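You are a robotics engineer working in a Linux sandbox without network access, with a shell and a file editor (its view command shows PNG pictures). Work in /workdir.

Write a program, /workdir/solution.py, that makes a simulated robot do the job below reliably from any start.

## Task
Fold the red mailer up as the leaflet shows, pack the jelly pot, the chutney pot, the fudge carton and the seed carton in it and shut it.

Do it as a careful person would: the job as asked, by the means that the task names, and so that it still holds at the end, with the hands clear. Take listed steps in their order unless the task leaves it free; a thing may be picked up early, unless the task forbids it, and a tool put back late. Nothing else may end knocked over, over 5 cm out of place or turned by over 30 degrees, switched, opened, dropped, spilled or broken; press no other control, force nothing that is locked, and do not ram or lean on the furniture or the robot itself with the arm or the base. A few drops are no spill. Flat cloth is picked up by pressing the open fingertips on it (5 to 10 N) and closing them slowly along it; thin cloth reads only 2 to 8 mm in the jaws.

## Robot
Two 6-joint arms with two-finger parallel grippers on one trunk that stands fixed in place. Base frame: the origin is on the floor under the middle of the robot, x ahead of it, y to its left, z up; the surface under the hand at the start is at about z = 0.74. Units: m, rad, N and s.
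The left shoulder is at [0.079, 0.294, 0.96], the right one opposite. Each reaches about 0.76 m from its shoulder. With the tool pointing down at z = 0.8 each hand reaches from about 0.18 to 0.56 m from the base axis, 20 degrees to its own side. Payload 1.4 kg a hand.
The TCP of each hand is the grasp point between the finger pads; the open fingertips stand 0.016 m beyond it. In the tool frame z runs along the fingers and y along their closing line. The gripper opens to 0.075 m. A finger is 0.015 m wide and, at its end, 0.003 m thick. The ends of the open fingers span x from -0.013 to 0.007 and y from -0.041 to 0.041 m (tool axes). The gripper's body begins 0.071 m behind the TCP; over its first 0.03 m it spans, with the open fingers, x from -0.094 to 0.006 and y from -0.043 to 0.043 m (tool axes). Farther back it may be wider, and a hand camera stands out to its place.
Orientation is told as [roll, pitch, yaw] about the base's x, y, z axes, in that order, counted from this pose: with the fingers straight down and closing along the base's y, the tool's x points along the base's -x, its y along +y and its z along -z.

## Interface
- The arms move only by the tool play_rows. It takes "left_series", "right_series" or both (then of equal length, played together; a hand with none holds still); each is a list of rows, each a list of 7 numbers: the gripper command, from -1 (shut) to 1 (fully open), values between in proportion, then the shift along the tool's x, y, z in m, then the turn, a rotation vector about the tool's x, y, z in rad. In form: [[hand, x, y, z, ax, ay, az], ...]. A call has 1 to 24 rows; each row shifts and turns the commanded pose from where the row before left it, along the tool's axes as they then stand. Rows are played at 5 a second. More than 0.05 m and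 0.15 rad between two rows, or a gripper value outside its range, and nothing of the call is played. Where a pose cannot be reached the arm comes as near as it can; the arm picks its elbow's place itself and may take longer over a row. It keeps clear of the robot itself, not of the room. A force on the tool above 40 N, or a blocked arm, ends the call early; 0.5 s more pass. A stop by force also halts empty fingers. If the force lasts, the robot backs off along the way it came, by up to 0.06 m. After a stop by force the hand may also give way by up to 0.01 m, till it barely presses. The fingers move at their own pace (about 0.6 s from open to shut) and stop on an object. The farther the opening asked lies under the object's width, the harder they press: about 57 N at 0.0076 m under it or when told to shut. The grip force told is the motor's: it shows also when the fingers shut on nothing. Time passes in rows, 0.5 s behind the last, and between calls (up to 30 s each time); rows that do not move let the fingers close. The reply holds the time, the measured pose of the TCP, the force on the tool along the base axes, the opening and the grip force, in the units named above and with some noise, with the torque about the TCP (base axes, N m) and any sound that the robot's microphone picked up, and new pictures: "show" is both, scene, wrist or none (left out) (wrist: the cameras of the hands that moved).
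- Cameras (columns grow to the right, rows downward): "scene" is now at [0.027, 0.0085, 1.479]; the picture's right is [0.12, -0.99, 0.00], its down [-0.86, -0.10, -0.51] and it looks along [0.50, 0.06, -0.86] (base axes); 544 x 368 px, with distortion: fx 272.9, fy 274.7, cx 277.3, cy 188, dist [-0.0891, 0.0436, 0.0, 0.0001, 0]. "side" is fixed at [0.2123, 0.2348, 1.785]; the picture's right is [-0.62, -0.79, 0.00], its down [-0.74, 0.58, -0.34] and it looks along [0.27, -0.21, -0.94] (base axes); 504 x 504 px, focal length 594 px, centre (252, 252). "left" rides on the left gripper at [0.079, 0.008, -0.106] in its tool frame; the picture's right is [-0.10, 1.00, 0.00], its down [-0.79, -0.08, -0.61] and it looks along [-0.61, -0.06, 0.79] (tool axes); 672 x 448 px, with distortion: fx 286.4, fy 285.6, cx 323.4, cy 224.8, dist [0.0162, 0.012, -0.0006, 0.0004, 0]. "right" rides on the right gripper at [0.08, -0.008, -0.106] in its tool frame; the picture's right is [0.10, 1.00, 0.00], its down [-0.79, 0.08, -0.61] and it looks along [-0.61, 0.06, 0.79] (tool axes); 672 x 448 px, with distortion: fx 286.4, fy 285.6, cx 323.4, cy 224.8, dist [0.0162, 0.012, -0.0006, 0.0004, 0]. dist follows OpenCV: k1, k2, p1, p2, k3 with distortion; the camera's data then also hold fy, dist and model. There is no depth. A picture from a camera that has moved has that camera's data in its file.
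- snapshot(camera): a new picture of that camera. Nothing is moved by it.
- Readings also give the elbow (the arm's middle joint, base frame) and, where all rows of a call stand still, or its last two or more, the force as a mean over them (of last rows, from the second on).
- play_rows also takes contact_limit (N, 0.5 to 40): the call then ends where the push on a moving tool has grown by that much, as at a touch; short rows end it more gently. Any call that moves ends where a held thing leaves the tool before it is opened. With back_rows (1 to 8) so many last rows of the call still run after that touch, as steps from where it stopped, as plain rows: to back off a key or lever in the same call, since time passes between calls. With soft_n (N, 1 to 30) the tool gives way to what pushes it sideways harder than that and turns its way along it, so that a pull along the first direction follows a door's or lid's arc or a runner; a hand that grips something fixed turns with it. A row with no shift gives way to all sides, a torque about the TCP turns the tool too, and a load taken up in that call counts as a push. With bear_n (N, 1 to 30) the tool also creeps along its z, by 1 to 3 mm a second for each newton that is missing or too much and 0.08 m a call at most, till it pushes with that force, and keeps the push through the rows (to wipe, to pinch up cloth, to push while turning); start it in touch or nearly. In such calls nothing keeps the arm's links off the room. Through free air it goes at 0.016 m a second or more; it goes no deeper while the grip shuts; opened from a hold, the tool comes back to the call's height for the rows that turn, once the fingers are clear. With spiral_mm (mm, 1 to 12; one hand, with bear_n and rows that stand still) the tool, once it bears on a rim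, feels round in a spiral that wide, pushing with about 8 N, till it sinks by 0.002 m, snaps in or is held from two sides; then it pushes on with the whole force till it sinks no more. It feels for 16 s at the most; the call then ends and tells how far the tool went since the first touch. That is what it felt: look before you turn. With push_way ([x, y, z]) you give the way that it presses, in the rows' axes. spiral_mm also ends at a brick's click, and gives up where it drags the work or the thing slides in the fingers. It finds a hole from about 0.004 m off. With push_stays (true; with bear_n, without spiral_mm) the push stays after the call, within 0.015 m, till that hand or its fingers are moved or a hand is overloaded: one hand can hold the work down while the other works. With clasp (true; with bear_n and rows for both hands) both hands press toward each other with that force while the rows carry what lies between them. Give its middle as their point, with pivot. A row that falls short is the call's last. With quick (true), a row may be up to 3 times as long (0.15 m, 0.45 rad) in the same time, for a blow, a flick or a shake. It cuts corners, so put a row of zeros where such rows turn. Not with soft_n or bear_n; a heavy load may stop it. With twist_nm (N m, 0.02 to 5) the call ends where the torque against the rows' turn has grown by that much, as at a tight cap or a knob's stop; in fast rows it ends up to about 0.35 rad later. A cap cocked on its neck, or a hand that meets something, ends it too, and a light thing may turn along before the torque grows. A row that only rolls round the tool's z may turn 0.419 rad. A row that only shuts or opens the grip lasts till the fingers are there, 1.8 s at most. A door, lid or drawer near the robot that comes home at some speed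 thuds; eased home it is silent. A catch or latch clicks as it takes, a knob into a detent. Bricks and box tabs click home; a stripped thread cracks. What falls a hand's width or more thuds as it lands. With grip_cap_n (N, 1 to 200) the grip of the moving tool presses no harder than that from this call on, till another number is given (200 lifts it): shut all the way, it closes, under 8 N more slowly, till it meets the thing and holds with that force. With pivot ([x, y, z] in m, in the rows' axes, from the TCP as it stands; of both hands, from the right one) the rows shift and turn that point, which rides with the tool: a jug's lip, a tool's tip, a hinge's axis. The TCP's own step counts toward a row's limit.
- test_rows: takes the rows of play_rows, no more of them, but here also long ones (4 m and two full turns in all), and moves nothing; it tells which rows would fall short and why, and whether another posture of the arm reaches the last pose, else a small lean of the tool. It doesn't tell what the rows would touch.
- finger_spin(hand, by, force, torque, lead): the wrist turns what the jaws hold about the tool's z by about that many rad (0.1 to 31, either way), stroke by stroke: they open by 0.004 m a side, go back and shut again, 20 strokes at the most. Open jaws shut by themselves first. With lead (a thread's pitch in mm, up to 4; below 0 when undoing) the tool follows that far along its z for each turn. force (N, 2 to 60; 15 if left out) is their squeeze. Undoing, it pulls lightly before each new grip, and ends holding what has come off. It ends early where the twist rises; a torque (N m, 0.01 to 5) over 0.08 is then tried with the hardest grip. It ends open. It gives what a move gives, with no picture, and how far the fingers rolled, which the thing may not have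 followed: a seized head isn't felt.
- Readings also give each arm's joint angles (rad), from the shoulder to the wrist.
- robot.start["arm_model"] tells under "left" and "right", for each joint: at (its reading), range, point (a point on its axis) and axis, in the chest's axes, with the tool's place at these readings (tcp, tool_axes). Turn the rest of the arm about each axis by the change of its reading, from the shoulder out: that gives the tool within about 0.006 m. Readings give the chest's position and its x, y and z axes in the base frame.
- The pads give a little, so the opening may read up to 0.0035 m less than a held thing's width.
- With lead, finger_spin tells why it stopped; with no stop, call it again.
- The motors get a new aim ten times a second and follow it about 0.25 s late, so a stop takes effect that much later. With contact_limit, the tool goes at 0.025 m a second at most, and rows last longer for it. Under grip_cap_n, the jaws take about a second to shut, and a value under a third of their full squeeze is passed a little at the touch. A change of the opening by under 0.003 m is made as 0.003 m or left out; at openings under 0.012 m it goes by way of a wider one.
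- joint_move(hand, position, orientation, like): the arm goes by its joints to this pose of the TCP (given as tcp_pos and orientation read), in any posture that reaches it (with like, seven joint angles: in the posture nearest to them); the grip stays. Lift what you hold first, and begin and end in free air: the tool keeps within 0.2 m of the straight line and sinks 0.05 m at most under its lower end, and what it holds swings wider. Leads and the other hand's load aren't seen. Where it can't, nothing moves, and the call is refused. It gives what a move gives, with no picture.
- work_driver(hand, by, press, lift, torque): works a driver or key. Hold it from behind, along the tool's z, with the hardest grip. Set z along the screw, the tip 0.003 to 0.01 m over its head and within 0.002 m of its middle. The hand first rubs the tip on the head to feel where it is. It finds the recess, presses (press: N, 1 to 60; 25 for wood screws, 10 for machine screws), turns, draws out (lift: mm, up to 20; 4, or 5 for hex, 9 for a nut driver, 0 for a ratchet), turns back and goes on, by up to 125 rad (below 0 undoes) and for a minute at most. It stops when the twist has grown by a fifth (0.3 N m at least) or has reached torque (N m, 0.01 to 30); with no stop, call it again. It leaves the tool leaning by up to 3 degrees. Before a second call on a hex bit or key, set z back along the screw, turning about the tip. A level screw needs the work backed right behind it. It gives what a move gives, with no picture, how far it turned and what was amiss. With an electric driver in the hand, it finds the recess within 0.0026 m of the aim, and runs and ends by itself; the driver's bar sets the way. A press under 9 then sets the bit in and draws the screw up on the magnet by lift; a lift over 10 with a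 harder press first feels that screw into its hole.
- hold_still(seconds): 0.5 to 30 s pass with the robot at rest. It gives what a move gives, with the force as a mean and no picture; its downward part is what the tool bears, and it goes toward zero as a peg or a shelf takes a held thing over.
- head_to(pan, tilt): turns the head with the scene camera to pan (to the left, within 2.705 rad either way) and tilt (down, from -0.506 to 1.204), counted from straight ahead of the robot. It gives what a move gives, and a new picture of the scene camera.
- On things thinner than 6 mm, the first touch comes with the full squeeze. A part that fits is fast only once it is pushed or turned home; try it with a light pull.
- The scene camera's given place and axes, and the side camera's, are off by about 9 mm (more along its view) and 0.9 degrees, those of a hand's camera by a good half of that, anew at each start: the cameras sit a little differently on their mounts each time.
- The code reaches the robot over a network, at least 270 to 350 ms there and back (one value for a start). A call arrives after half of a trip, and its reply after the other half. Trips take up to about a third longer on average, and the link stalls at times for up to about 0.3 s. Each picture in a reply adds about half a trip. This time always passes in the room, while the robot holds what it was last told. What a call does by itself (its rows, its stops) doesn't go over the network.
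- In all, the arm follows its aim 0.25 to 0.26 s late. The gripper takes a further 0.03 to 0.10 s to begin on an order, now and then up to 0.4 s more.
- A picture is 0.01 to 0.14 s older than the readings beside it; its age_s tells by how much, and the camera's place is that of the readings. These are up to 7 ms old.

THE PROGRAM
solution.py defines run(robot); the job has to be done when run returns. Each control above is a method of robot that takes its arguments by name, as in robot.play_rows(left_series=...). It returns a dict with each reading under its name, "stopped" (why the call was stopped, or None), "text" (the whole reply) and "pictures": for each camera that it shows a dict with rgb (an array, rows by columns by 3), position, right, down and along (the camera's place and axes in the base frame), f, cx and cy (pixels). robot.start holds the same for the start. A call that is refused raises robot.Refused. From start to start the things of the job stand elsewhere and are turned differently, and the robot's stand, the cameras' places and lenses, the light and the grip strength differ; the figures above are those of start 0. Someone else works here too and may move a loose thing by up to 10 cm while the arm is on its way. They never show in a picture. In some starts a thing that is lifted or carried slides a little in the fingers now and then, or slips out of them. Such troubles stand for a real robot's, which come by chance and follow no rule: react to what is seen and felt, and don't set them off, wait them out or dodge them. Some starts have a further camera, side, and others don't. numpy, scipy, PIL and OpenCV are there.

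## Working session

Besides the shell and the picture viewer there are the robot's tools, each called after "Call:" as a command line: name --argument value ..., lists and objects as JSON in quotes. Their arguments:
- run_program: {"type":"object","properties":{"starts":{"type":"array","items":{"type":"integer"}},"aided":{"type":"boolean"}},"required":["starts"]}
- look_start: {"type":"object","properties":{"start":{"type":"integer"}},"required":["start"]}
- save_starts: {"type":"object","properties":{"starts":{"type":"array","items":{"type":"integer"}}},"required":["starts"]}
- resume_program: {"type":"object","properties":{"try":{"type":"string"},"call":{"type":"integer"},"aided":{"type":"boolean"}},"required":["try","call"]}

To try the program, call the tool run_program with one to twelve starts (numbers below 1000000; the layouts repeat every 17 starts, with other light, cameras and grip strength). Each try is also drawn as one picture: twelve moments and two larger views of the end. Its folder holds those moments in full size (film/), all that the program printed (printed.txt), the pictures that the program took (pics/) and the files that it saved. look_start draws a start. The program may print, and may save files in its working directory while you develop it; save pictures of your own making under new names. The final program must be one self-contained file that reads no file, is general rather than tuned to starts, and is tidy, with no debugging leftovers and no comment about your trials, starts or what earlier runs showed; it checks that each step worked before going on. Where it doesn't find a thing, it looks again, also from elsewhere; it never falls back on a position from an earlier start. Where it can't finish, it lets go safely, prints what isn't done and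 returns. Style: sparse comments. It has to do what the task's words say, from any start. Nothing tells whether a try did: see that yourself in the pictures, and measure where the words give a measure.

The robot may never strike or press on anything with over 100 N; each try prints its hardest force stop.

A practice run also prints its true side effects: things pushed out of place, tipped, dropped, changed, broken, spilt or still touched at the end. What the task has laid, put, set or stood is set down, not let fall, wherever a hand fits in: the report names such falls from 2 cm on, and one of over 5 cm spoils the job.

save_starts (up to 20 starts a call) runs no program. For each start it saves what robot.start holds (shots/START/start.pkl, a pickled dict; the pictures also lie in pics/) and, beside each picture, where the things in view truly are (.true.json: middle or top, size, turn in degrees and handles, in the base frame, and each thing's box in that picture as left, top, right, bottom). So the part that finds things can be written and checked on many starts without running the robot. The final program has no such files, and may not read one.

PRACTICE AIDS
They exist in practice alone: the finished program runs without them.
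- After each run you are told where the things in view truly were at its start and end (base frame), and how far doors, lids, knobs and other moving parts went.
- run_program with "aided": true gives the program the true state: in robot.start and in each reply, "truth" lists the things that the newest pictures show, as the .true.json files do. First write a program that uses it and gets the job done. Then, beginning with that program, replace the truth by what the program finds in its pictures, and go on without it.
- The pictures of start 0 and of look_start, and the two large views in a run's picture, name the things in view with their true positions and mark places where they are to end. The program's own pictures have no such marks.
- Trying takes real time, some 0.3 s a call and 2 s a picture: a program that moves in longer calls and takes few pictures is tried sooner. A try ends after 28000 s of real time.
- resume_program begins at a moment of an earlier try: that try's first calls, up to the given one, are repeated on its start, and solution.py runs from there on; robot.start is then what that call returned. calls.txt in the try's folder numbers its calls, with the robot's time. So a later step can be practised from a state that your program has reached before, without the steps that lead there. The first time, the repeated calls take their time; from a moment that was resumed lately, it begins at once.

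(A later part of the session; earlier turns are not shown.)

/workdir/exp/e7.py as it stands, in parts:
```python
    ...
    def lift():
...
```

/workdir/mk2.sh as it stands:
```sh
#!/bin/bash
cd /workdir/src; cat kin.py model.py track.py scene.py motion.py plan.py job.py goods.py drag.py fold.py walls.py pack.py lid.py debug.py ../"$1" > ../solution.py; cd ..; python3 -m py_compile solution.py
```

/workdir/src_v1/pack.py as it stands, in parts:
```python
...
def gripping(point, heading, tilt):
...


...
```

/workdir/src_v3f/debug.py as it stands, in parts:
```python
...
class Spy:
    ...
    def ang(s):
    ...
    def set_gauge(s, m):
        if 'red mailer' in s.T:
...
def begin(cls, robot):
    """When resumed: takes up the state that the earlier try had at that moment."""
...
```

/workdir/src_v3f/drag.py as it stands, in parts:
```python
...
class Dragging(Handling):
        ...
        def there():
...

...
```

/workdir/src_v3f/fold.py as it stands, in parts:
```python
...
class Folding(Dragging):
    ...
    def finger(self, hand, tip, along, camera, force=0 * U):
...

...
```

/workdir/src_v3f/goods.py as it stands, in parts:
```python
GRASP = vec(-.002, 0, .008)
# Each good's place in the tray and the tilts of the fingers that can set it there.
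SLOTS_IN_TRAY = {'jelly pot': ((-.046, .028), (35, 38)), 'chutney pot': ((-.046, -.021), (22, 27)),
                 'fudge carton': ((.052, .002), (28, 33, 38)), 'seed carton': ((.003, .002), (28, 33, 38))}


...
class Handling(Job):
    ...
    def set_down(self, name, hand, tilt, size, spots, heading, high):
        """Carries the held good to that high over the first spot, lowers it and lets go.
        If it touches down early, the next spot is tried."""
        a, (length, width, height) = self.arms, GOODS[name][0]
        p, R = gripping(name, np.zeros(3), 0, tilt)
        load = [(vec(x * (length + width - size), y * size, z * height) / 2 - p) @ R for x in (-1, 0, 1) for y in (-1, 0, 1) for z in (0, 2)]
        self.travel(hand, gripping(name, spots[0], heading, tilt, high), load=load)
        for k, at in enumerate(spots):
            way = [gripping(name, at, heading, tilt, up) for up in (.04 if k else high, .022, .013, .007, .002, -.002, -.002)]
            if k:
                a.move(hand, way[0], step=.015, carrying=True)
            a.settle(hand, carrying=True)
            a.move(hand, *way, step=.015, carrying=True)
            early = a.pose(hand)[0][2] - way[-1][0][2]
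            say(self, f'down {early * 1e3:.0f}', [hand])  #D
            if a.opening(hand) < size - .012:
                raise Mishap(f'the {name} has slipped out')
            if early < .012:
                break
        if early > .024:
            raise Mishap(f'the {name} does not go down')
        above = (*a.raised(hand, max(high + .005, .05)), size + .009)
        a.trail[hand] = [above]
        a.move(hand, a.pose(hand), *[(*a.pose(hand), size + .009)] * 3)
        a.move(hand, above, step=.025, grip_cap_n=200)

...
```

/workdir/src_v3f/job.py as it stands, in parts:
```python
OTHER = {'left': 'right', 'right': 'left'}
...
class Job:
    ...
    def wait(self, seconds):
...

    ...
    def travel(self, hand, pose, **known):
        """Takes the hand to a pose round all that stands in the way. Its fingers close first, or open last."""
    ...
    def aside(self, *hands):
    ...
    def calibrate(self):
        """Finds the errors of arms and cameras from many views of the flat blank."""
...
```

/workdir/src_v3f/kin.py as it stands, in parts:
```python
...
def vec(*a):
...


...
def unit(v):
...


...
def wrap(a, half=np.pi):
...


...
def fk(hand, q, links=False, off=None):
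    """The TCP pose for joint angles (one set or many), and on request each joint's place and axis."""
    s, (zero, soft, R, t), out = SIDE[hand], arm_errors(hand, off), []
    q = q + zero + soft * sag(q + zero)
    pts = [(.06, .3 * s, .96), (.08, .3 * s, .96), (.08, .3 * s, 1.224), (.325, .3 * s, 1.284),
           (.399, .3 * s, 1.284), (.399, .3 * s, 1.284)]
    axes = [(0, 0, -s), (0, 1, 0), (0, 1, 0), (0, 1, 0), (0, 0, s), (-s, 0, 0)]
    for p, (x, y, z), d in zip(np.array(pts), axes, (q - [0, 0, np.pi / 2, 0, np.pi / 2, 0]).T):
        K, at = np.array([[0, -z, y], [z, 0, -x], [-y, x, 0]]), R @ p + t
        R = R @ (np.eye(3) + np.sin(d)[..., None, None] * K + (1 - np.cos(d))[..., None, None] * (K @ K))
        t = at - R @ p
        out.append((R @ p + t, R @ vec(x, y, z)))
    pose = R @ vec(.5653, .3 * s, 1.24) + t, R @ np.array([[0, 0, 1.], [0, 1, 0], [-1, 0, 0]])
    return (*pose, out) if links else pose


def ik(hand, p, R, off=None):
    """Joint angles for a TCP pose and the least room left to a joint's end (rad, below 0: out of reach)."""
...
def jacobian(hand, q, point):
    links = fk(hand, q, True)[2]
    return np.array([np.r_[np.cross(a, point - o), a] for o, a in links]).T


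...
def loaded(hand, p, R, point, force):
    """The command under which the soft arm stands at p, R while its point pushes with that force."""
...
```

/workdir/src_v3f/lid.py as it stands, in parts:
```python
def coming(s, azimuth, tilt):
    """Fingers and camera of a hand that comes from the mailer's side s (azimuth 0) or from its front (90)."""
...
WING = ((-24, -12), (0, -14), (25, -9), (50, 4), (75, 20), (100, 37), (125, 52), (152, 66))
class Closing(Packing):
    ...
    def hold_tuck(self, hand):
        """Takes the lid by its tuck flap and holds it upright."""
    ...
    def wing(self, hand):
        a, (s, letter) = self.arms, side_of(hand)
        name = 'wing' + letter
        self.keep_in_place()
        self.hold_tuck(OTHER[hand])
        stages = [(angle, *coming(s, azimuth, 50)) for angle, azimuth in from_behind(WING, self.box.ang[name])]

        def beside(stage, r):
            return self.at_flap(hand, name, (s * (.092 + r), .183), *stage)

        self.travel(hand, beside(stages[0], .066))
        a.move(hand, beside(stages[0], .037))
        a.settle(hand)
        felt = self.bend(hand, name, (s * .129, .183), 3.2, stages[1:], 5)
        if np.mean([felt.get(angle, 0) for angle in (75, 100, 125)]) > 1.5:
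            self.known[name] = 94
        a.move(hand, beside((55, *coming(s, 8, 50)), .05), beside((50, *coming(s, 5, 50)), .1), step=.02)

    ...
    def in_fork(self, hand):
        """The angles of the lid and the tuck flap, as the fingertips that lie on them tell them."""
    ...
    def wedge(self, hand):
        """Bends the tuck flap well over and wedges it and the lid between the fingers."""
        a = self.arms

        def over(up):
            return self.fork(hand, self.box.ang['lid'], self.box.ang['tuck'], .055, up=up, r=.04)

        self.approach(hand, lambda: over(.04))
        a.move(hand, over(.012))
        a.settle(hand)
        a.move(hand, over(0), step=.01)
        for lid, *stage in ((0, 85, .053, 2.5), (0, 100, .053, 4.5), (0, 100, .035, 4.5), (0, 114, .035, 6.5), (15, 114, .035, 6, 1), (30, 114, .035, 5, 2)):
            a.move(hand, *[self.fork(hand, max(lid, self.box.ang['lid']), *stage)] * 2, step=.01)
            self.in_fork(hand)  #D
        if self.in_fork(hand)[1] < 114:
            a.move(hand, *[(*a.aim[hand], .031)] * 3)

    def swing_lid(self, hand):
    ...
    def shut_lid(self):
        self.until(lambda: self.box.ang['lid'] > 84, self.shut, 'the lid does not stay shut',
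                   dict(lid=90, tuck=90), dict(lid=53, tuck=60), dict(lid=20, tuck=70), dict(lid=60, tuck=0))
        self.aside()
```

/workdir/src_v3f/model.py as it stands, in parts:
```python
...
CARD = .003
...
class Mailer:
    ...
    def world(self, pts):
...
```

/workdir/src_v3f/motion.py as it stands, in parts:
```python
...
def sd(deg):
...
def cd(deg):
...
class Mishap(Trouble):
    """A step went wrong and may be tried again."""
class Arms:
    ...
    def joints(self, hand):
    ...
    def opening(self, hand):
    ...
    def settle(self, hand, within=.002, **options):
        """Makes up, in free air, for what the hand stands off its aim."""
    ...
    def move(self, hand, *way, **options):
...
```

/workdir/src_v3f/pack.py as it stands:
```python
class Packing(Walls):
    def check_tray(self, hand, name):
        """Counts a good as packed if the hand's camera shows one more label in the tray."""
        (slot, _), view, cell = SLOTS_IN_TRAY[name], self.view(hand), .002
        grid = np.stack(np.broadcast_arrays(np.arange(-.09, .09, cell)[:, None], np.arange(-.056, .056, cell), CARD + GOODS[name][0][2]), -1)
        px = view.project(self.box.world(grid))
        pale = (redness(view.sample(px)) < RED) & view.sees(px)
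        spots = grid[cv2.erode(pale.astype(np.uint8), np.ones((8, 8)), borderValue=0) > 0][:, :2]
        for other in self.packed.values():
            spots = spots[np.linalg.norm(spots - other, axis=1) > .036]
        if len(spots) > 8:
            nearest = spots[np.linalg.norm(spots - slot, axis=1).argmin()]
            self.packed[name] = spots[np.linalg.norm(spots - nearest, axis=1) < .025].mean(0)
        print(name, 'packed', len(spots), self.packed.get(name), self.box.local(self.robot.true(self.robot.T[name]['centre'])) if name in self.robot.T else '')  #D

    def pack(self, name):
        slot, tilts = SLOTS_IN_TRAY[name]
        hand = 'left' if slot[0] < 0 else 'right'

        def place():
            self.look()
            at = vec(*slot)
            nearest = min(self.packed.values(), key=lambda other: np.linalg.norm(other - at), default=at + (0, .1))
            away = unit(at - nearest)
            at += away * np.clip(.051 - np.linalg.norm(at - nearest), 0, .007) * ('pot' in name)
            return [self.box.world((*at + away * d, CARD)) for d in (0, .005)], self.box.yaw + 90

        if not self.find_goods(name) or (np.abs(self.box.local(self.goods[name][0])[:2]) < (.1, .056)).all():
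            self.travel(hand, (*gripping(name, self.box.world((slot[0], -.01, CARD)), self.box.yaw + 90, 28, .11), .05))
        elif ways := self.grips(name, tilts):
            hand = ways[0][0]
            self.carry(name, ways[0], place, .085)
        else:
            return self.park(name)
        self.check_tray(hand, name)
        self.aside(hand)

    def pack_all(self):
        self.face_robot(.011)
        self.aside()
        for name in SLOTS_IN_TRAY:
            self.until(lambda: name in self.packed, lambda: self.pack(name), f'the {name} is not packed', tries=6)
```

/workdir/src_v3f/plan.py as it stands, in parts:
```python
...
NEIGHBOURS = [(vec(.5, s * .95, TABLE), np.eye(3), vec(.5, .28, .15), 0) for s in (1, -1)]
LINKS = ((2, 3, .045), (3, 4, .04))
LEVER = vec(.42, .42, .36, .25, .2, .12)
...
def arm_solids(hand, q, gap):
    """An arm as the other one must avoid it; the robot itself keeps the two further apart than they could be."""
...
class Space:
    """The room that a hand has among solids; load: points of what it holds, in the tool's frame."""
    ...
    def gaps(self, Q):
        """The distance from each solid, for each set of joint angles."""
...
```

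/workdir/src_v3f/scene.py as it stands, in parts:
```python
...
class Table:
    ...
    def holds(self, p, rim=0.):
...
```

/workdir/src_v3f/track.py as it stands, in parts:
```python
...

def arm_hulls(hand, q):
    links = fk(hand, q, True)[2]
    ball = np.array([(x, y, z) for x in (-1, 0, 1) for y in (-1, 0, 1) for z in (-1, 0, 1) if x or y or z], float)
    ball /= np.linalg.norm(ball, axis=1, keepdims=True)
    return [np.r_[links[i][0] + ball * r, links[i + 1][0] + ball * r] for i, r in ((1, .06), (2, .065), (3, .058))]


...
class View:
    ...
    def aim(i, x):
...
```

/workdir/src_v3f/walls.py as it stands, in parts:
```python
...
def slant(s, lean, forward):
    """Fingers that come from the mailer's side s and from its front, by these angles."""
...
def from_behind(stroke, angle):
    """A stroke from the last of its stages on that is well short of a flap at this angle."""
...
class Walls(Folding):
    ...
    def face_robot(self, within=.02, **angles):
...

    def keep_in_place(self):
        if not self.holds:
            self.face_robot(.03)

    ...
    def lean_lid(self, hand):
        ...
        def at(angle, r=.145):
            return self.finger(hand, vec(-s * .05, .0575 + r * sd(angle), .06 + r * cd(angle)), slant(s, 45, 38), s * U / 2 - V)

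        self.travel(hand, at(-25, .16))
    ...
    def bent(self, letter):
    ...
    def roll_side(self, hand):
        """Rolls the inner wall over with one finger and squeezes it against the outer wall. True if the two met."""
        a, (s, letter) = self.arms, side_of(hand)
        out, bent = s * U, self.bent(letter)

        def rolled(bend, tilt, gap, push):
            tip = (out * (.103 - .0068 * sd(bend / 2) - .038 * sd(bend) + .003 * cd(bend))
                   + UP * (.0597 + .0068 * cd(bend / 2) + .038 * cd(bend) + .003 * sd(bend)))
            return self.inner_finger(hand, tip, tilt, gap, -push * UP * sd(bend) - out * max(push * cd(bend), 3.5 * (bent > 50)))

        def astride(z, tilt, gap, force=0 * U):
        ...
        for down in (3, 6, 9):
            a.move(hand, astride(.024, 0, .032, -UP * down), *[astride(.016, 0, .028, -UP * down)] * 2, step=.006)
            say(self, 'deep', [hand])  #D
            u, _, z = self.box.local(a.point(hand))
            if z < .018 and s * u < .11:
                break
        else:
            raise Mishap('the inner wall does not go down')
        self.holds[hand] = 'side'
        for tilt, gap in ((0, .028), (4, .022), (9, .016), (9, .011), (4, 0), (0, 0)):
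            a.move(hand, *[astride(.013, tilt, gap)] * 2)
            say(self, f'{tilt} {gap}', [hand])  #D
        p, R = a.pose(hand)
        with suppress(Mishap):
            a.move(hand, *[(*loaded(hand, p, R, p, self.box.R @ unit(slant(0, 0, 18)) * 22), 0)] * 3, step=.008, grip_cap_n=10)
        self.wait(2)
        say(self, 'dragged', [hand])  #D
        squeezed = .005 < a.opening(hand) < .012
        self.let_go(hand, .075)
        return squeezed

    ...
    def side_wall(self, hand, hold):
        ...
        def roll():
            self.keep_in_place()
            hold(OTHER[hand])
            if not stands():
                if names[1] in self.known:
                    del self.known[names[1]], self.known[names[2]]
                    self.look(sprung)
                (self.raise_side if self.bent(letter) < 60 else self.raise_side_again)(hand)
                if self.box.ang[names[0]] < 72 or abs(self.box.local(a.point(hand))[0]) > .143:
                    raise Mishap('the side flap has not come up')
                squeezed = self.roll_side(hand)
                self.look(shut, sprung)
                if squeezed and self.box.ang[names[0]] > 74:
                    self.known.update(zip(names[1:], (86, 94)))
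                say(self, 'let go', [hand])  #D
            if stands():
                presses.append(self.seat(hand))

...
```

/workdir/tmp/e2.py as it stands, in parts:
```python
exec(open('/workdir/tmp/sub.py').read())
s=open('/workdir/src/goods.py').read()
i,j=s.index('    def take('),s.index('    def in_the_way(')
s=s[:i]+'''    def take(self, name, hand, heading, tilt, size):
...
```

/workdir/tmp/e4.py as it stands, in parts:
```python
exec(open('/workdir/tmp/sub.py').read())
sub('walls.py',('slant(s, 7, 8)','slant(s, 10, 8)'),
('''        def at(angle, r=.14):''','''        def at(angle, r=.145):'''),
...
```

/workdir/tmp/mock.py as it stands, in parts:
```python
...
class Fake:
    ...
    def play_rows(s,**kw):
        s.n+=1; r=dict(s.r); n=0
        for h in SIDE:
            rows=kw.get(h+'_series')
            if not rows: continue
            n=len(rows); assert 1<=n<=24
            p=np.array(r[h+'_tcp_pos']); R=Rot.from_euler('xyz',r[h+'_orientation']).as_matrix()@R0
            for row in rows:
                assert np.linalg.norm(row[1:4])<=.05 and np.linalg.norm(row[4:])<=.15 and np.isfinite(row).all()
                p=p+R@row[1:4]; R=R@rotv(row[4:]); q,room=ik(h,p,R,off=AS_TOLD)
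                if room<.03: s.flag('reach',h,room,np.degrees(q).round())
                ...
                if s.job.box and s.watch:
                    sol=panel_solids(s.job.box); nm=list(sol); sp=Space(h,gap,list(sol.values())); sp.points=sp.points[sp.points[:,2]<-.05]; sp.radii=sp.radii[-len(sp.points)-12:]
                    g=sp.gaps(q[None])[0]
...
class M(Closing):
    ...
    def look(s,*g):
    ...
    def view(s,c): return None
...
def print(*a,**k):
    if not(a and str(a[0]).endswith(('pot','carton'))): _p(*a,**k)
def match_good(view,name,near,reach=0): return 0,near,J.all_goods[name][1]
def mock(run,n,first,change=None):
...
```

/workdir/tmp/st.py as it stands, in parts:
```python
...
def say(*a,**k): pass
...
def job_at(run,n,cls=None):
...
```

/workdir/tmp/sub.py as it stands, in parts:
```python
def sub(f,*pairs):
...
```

View /workdir/tmp/a.png

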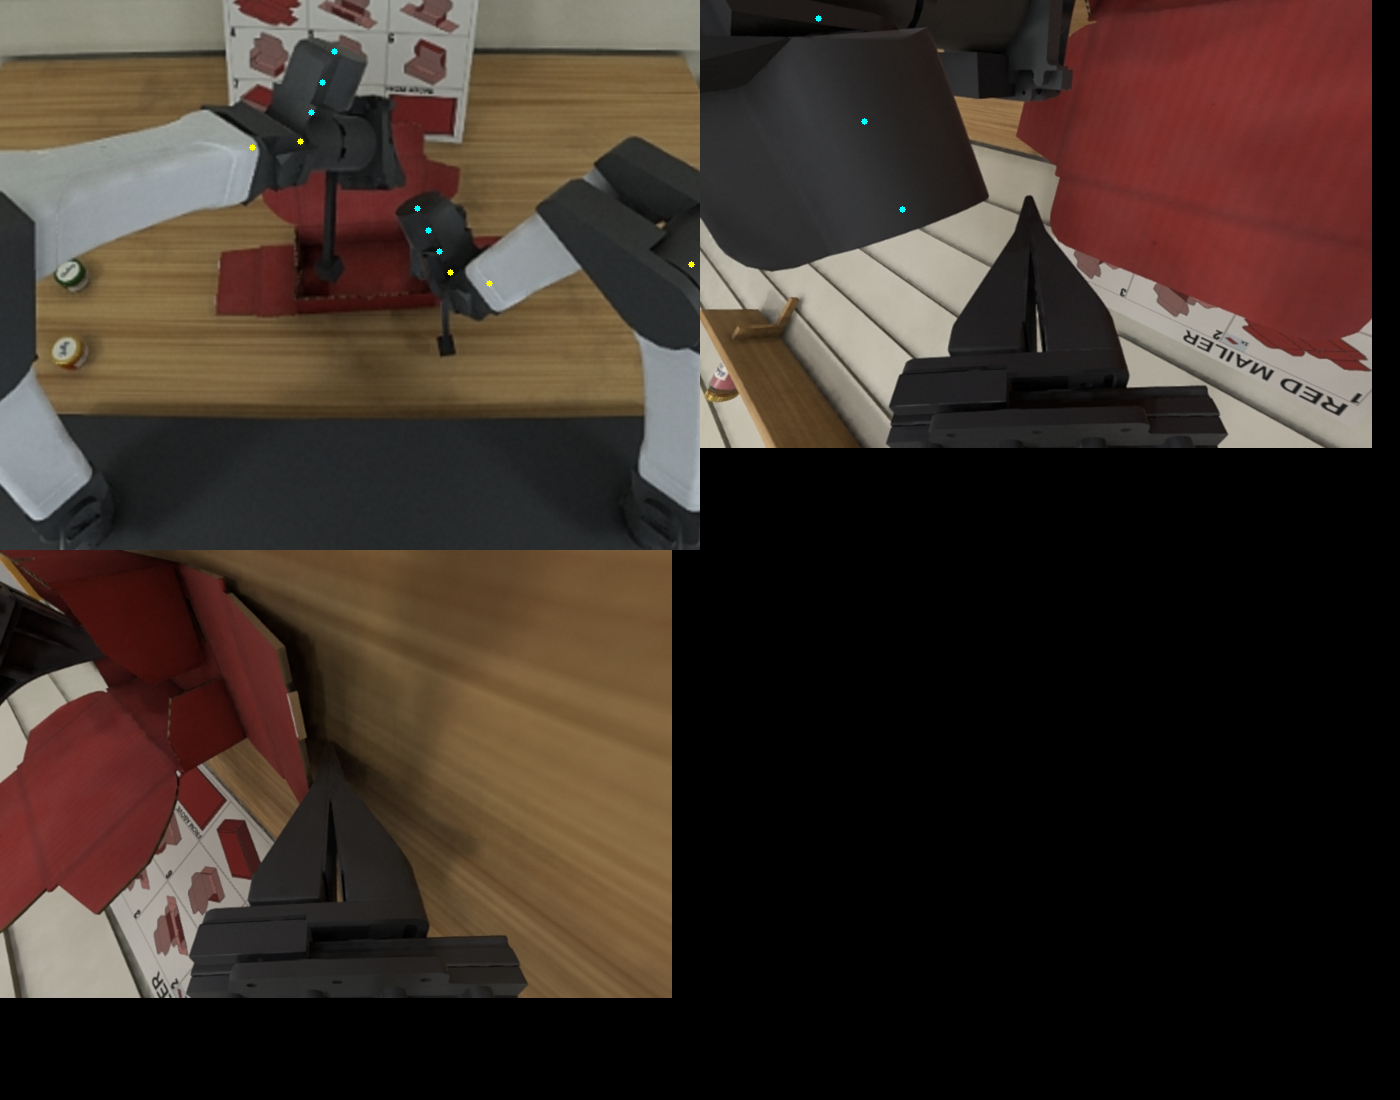

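```bash
cd /workdir && cat > tmp/e1.py <<'E'
exec(open('/workdir/tmp/sub.py').read())
sub('kin.py',
('''and on request each joint's place and axis."""''','''and on request each joint's place and axis and the wrist motor's end."""'''),
('''    return (*pose, out) if links else pose''','''    return (*pose, out + [(out[4][0] + .068 * s * out[4][1], None)]) if links else pose'''),
('''    links = fk(hand, q, True)[2]
    return np.array([np.r_''','''    links = fk(hand, q, True)[2][:6]
    return np.array([np.r_'''))
import glob
f=[f for f in glob.glob('/workdir/src/*.py') if 'def arm_hulls' in open(f).read()][0].split('/')[-1]
sub(f,('''links[i + 1][0] + ball * r] for i, r in ((1, .06), (2, .065), (3, .058))]''','''links[j][0] + ball * r] for i, j, r in ((1, 2, .06), (2, 3, .065), (3, 4, .058), (4, 6, .045))]'''))
sub('plan.py',('''LINKS = ((2, 3, .045), (3, 4, .04))''','''LINKS = ((2, 3, .045), (3, 4, .04), (4, 6, .036))'''))
sub('walls.py',
('''            return self.finger(hand, vec(-s * .05, .0575 + r * sd(angle), .06 + r * cd(angle)), slant(s, 45, 38), s * U / 2 - V)
''','''            u = -s * min(.05, .04 + angle / 400)
            return self.finger(hand, vec(u, .0575 + r * sd(angle), .06 + r * cd(angle)), slant(s, 45, 38), s * U / 2 - V)
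'''),
('''    def keep_in_place(self):
        if not self.holds:
            self.face_robot(.03)''','''    def keep_in_place(self, within=.03):
        if not self.holds:
            self.face_robot(within)'''),
('''        self.holds[hand] = 'side'
        for tilt, gap in ((0, .028), (4, .022), (9, .016), (9, .011), (4, 0), (0, 0)):
            a.move(hand, *[astride(.013, tilt, gap)] * 2)
            say(self, f'{tilt} {gap}', [hand])  #D
        p, R = a.pose(hand)
        with suppress(Mishap):
            a.move(hand, *[(*loaded(hand, p, R, p, self.box.R @ unit(slant(0, 0, 18)) * 22), 0)] * 3, step=.008, grip_cap_n=10)
        self.wait(2)
        say(self, 'dragged', [hand])  #D
''','''        self.holds[hand], clicks = 'side', a.clicks
        squeeze = [astride(.014, tilt, gap) for tilt, gap in ((0, .028), (4, .022), (9, .016), (9, .011), (4, 0), (0, 0))]
        for _ in range(3):
            for pose in squeeze:
                a.move(hand, pose, pose, grip_cap_n=200)
                say(self, f'squeeze {pose[2]}', [hand])  #D
            p, R = a.pose(hand)
            with suppress(Mishap):
                a.move(hand, *[(*loaded(hand, p, R, p, self.box.R @ unit(slant(0, 0, 18)) * 22), 0)] * 3, step=.008, grip_cap_n=10)
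            self.wait(2)
            say(self, 'dragged', [hand])  #D
            if a.clicks > clicks or not .005 < a.opening(hand) < .012:
                break
            squeeze = [(*a.pose(hand), gap) for gap in (0, .014)] + [astride(.022, 0, gap) for gap in (.014, .014, 0, 0)]
'''),
('''        """Rolls the inner wall over with one finger and squeezes it against the outer wall. True if the two met."""''',
 '''        """Rolls the inner wall over with one finger, squeezes it against the outer wall and strokes it down. True if the two met."""'''),
('''                (self.raise_side if self.bent(letter) < 60 else self.raise_side_again)(hand)
                if self.box.ang[names[0]] < 72 or''','''                lift, least = (self.raise_side, 48) if self.bent(letter) < 60 else (self.raise_side_again, 72)
                lift(hand)
                if self.box.ang[names[0]] < least or'''))
sub('lid.py',
('''        self.keep_in_place()
        self.hold_tuck(OTHER[hand])
        stages = [(angle, *coming(s, azimuth, 50)) for angle, azimuth in from_behind(WING, self.box.ang[name])]
''','''        self.keep_in_place(.011)
        self.hold_tuck(OTHER[hand])
        askew = max(0, 1.5 * s * wrap(self.box.yaw + 90, 180))
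        stages = [(angle, *coming(s, azimuth + askew, 50)) for angle, azimuth in from_behind(WING, self.box.ang[name])]
'''),
('''        self.keep_in_place()
        self.hold_tuck(hand)
''','''        self.keep_in_place(.015)
        self.hold_tuck(hand)
'''),
('''        if self.in_fork(hand)[1] < 114:
            a.move(hand, *[(*a.aim[hand], .031)] * 3)
''',''))
sub('goods.py',
('''# Each good's place in the tray and the tilts of the fingers that can set it there.
SLOTS_IN_TRAY = {'jelly pot': ((-.046, .028), (35, 38)), 'chutney pot': ((-.046, -.021), (22, 27)),
                 'fudge carton': ((.052, .002), (28, 33, 38)), 'seed carton': ((.003, .002), (28, 33, 38))}
''','''# The free spot of the tray where each good is let down, the place to which it is slid, and the fingers' tilts that allow it.
SLOTS_IN_TRAY = {'jelly pot': ([(-.03, .02), (-.046, .029)], (35, 38)), 'chutney pot': ([(-.003, -.018), (-.046, -.017)], (22, 27)),
                 'seed carton': ([(.028, .002), (0, .002)], (28, 33, 38)), 'fudge carton': ([(.052, .002)], (28, 33, 38))}
'''),
('''        """Carries the held good to that high over the first spot, lowers it and lets go.
        If it touches down early, the next spot is tried."""
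''','''        """Carries the held good to that high over the first spot, lowers it, slides it to the next spot, if any, and lets go."""
'''),
('''        self.travel(hand, gripping(name, spots[0], heading, tilt, high), load=load)
        for k, at in enumerate(spots):
            way = [gripping(name, at, heading, tilt, up) for up in (.04 if k else high, .022, .013, .007, .002, -.002, -.002)]
            if k:
                a.move(hand, way[0], step=.015, carrying=True)
            a.settle(hand, carrying=True)
            a.move(hand, *way, step=.015, carrying=True)
            early = a.pose(hand)[0][2] - way[-1][0][2]
            say(self, f'down {early * 1e3:.0f}', [hand])  #D
            if a.opening(hand) < size - .012:
                raise Mishap(f'the {name} has slipped out')
            if early < .012:
                break
        if early > .024:
            raise Mishap(f'the {name} does not go down')
''','''
        def over(at, *ups):
            return [gripping(name, at, heading, tilt, up) for up in ups]

        self.travel(hand, *over(spots[0], high), load=load)
        a.settle(hand, carrying=True)
        a.move(hand, *over(spots[0], high, .022, .013, .007, .002, -.002, -.002), step=.015, carrying=True)
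        early = a.pose(hand)[0][2] - over(spots[0], 0)[0][0][2]
        say(self, f'down {early * 1e3:.0f}', [hand])  #D
        if early > .022:
            raise Mishap(f'the {name} does not go down')
        for at in spots[1:]:
            a.move(hand, *over(spots[0], early + .005), *over(at, early + .005, early + .005, early - .002, early - .002), step=.008, carrying=True)
            say(self, 'slid', [hand])  #D
        if a.opening(hand) < size - .012:
            raise Mishap(f'the {name} has slipped out')
'''))
sub('pack.py',
('''        (slot, _), view, cell = SLOTS_IN_TRAY[name], self.view(hand), .002
''','''        slot, view, cell = SLOTS_IN_TRAY[name][0][-1], self.view(hand), .002
'''),
('''            spots = spots[np.linalg.norm(spots - other, axis=1) > .036]
''','''            spots = spots[(np.linalg.norm(spots - other, axis=1) > .036) | (np.linalg.norm(spots - slot, axis=1) < .01)]
'''),
('''        slot, tilts = SLOTS_IN_TRAY[name]
        hand = 'left' if slot[0] < 0 else 'right'

        def place():
            self.look()
            at = vec(*slot)
            nearest = min(self.packed.values(), key=lambda other: np.linalg.norm(other - at), default=at + (0, .1))
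            away = unit(at - nearest)
            at += away * np.clip(.051 - np.linalg.norm(at - nearest), 0, .007) * ('pot' in name)
            return [self.box.world((*at + away * d, CARD)) for d in (0, .005)], self.box.yaw + 90
''','''        spots, tilts = SLOTS_IN_TRAY[name]
        slot = spots[-1]
        hand = 'left' if slot[0] < 0 else 'right'

        def place():
            self.look()
            return [self.box.world((*spot, CARD)) for spot in spots], self.box.yaw + 90
'''),
('''        self.face_robot(.011)
        self.aside()
        for name''','''        self.aside()
        self.look()
        self.face_robot(.011)
        for name'''))
E
python3 tmp/e1.py && sed -i 's/def match_good(view,name,near,reach=0)/def match_good(view,name,near,goods=None,reach=0)/' tmp/mock.py && python3 - <<'E'
exec(open('/workdir/tmp/st.py').read())
j=job_at('070_start210',421); a=j.arms
hand='left'; s=-1
def at(angle, r=.145):
    u = -s * min(.05, .04 + angle / 400)
    return j.finger(hand, vec(u, .0575 + r * sd(angle), .06 + r * cd(angle)), slant(s, 45, 38), s * U / 2 - V)
sp=Space('left',0,arm_solids('right',a.joints('right'),0))
for x in ((-25,.16),(-18,.15),(-12,),(-6,),(0,),(10,),(19,),(38,),(-15,.16)):
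    q,room=ik('left',*at(*x)[:2]); print(x,round(room,2),sp.gaps(q[None])[0].round(3))
E
grep -n "sideL@\|ends@" runs/070_start213/log.txt; W=1 python3 tmp/mock.py 070_start213 $(grep -o "ends@[0-9]*" runs/070_start213/log.txt | head -1 | cut -d@ -f2) ends
```

```text
(-25, 0.16) 0.96 [0.182 0.136 0.177 0.113 0.063 0.076 0.186 0.122 0.264 0.112 0.084 0.043]
(-18, 0.15) 1.06 [0.166 0.117 0.162 0.095 0.045 0.067 0.183 0.118 0.262 0.105 0.083 0.037]
(-12,) 1.16 [0.156 0.105 0.152 0.085 0.035 0.062 0.174 0.119 0.259 0.102 0.084 0.026]
(-6,) 1.26 [0.152 0.098 0.148 0.081 0.033 0.062 0.169 0.123 0.253 0.097 0.078 0.021]
(0,) 1.23 [0.149 0.095 0.146 0.081 0.037 0.064 0.165 0.111 0.248 0.086 0.064 0.021]
(10,) 1.09 [0.151 0.101 0.148 0.091 0.05  0.057 0.168 0.104 0.253 0.087 0.057 0.019]
(19,) 1.0 [0.155 0.11  0.153 0.101 0.064 0.06  0.173 0.106 0.262 0.098 0.062 0.02 ]
(38,) 0.8 [0.161 0.116 0.156 0.092 0.044 0.064 0.181 0.113 0.28  0.128 0.08  0.041]
(-15, 0.16) 1.13 [0.171 0.119 0.167 0.099 0.045 0.069 0.188 0.123 0.254 0.104 0.084 0.034]
24:== ends@114
143:== sideL@376
303:cal@1 room@58 drag@94 ends@114 ears@236 sideL@376 sideR@464 pack@519 flaps@624 shut@712 end@751 | again [411, 740] wrong [411] t 1375 real 1813 front=89 back=91 lid=75 tuck=100 fearR=90 bearR=90 outerR=90 topR=89 innerR=90 wingR=95 fearL=90 bearL=90 outerL=90 topL=92 innerL=87 wingL=96Traceback (most recent call last):
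  File "/workdir/tmp/mock.py", line 59, in <module>
    if len(sys.argv)>1: mock(sys.argv[1],int(sys.argv[2]),sys.argv[3])
                        ~~~~^^^^^^^^^^^^^^^^^^^^^^^^^^^^^^^^^^^^^^^^^^
  File "/workdir/tmp/mock.py", line 56, in mock
    t0=time.time(); fn(); print(name,f.n,f'{f.t:.0f}s cpu {time.time()-t0:.0f}',end=' | ')
                    ~~^^
  File "<string>", line 186, in end_walls
  File "<string>", line 69, in fold
  File "<string>", line 90, in until
  File "<string>", line 97, in raise_lid
  File "<string>", line 30, in press
  File "<string>", line 116, in approach
  File "<string>", line 57, in travel
  File "<string>", line 126, in move
  File "<string>", line 99, in play
  File "/workdir/tmp/mock.py", line 23, in play_rows
    g=sp.gaps(q[None])[0]
      ~~~~~~~^^^^^^^^^
  File "<string>", line 76, in gaps
ValueError: operands could not be broadcast together with shapes (1,281) (275,) 
```

```bash
cd /workdir && sed -i 's/-len(sp.points)-12/-len(sp.points)-18/' tmp/mock.py && W=1 python3 tmp/mock.py 070_start213 114 ends
```

```text
ends 126 223s cpu 4 | ears 283 494s cpu 5 | sides 429 715s cpu 3 | pack 521 894s cpu 8 | flaps 614 1046s cpu 2 | shut 649 1113s cpu 2 | aside 651 1116s cpu 0 | 
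   ('body tuck', 'left', 'end_walls/front_wall/see_saw') -0.002 
   ('body front', 'right', 'front_wall/bend/push_flap') -0.002 
   ('body front', 'right', 'end_walls/front_wall/bend') -0.002 
   ('body front', 'right', 'end_walls/raise_back_wall/press') -0.002 
   ('body tuck', 'left', 'mock/end_walls/raise_back_wall') -0.002 
   ('body lid', 'left', 'mock/end_walls/raise_back_wall') -0.002 
   ('body tuck', 'left', 'raise_back_wall/bend/push_flap') -0.002 
   ('body lid', 'left', 'raise_back_wall/bend/push_flap') -0.002 
   ('body lid', 'left', 'end_walls/raise_back_wall/bend') 0.000 
   ('body tuck', 'left', 'end_walls/raise_back_wall/bend') -0.002 
   ('body front', 'right', 'end_walls/raise_back_wall/let_go') -0.001 
   ('body lid', 'left', 'back_wall/bend/push_flap') -0.002 
   ('body tuck', 'left', 'back_wall/bend/push_flap') -0.035 
   ('body tuck', 'left', 'end_walls/back_wall/bend') -0.033 
   ('body wingR', 'left', 'end_walls/back_wall/bend') -0.002 
   ('body lid', 'left', 'end_walls/back_wall/bend') -0.002 
   ('body tuck', 'left', 'mock/end_walls/back_wall') -0.002 
   ('body lid', 'left', 'ears/face_robot/turn') -0.002 
   ('self', 'right', 'ear/bend/push_flap') -0.006 5
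   ('self', 'right', 'ears/ear/bend') -0.006 5
   ('self', 'left', 'ear/bend/push_flap') -0.005 5
   ('self', 'left', 'ears/ear/bend') -0.005 5
   ('body tuck', 'left', 'roll/hold_ear/lean_lid') -0.002 
   ('body fearR', 'right', 'side_wall/roll/raise_side') 0.000 
   ('body innerL', 'left', 'roll/roll_side/roll_side') -0.002 
   ('body topL', 'left', 'roll/roll_side/roll_side') -0.002 
   ('body outerL', 'left', 'roll/roll_side/roll_side') -0.002 
   ('body fearL', 'left', 'roll/roll_side/roll_side') -0.002 
   ('body front', 'left', 'roll/roll_side/roll_side') -0.002 
   ('body innerL', 'left', 'roll_side/roll_side/let_go') -0.003 
   ('body outerL', 'left', 'roll_side/roll_side/let_go') -0.002 
   ('body innerR', 'right', 'roll/roll_side/roll_side') -0.002 
   ('body fearR', 'right', 'roll/roll_side/roll_side') -0.002 
   ('body front', 'right', 'roll_side/roll_side/let_go') -0.002 
   ('body outerR', 'right', 'roll_side/roll_side/let_go') -0.002 
   ('body innerR', 'right', 'roll_side/roll_side/let_go') -0.002 
   ('body lid', 'left', 'carry/set_down/set_down') -0.002 
   ('body wingL', 'left', 'carry/set_down/set_down') -0.001 
   ('body topL', 'left', 'carry/set_down/set_down') 0.000 
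   ('body topR', 'right', 'carry/set_down/set_down') -0.002 
   ('body fearR', 'right', 'carry/set_down/set_down') -0.002 
   ('body outerR', 'right', 'carry/set_down/set_down') -0.002 
   ('body wingR', 'right', 'mock/fold_lid_flaps/turn_tuck') -0.002 
   ('body tuck', 'right', 'mock/fold_lid_flaps/turn_tuck') -0.002 
   ('body lid', 'right', 'mock/fold_lid_flaps/turn_tuck') -0.002 
   ('self', 'right', 'fold_lid_flaps/turn_tuck/let_go') -0.004 0
   ('body tuck', 'right', 'shut_lid/shut/wedge') -0.002 
   ('body tuck', 'right', 'shut_lid/shut/swing_lid') -0.002 
   ('body tuck', 'left', 'mock/shut_lid/shut') -0.002 
   ('self', 'left', 'mock/shut_lid/shut') -0.005 5
   ('self', 'right', 'mock/shut_lid/shut') 0.001 5
   ('body wingL', 'left', 'mock/shut_lid/shut') -0.001 
```

```bash
cd /workdir && cat > exp/y5.py <<'E'
class T(Truthful, Closing):
    def roll_side(s, hand):
        move, skip = s.arms.move, [hand == 'right']
        def m(*a, **k):
            if k.get('grip_cap_n') == 10 and skip[0]: skip[0] = False; return
            move(*a, **k)
        s.arms.move = m
        try: return super().roll_side(hand)
        finally: del s.arms.move
UPTO = None
FALLBACK = False
def run(robot):
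    j = begin(T, robot); L, R = 'left', 'right'
    def cal(): j.calibrate(); j.robot.set_gauge(j.box)
    stages(j, [('cal', cal), ('room', j.make_room), ('drag', j.drag), ('ends', j.end_walls), ('ears', j.ears),
               ('sideL', lambda: j.side_wall(L, j.hold_ear)), ('sideR', lambda: j.side_wall(R, j.hold_side)),
               ('pack', j.pack_all), ('flaps', j.fold_lid_flaps), ('shut', j.shut_lid), ('end', lambda: 0)], UPTO)
E
./mk2.sh exp/y5.py && python3 tmp/undef.py
```

```text
unused globals ['os', 'run']
unused methods ['side_walls']
unknown self attrs []
```

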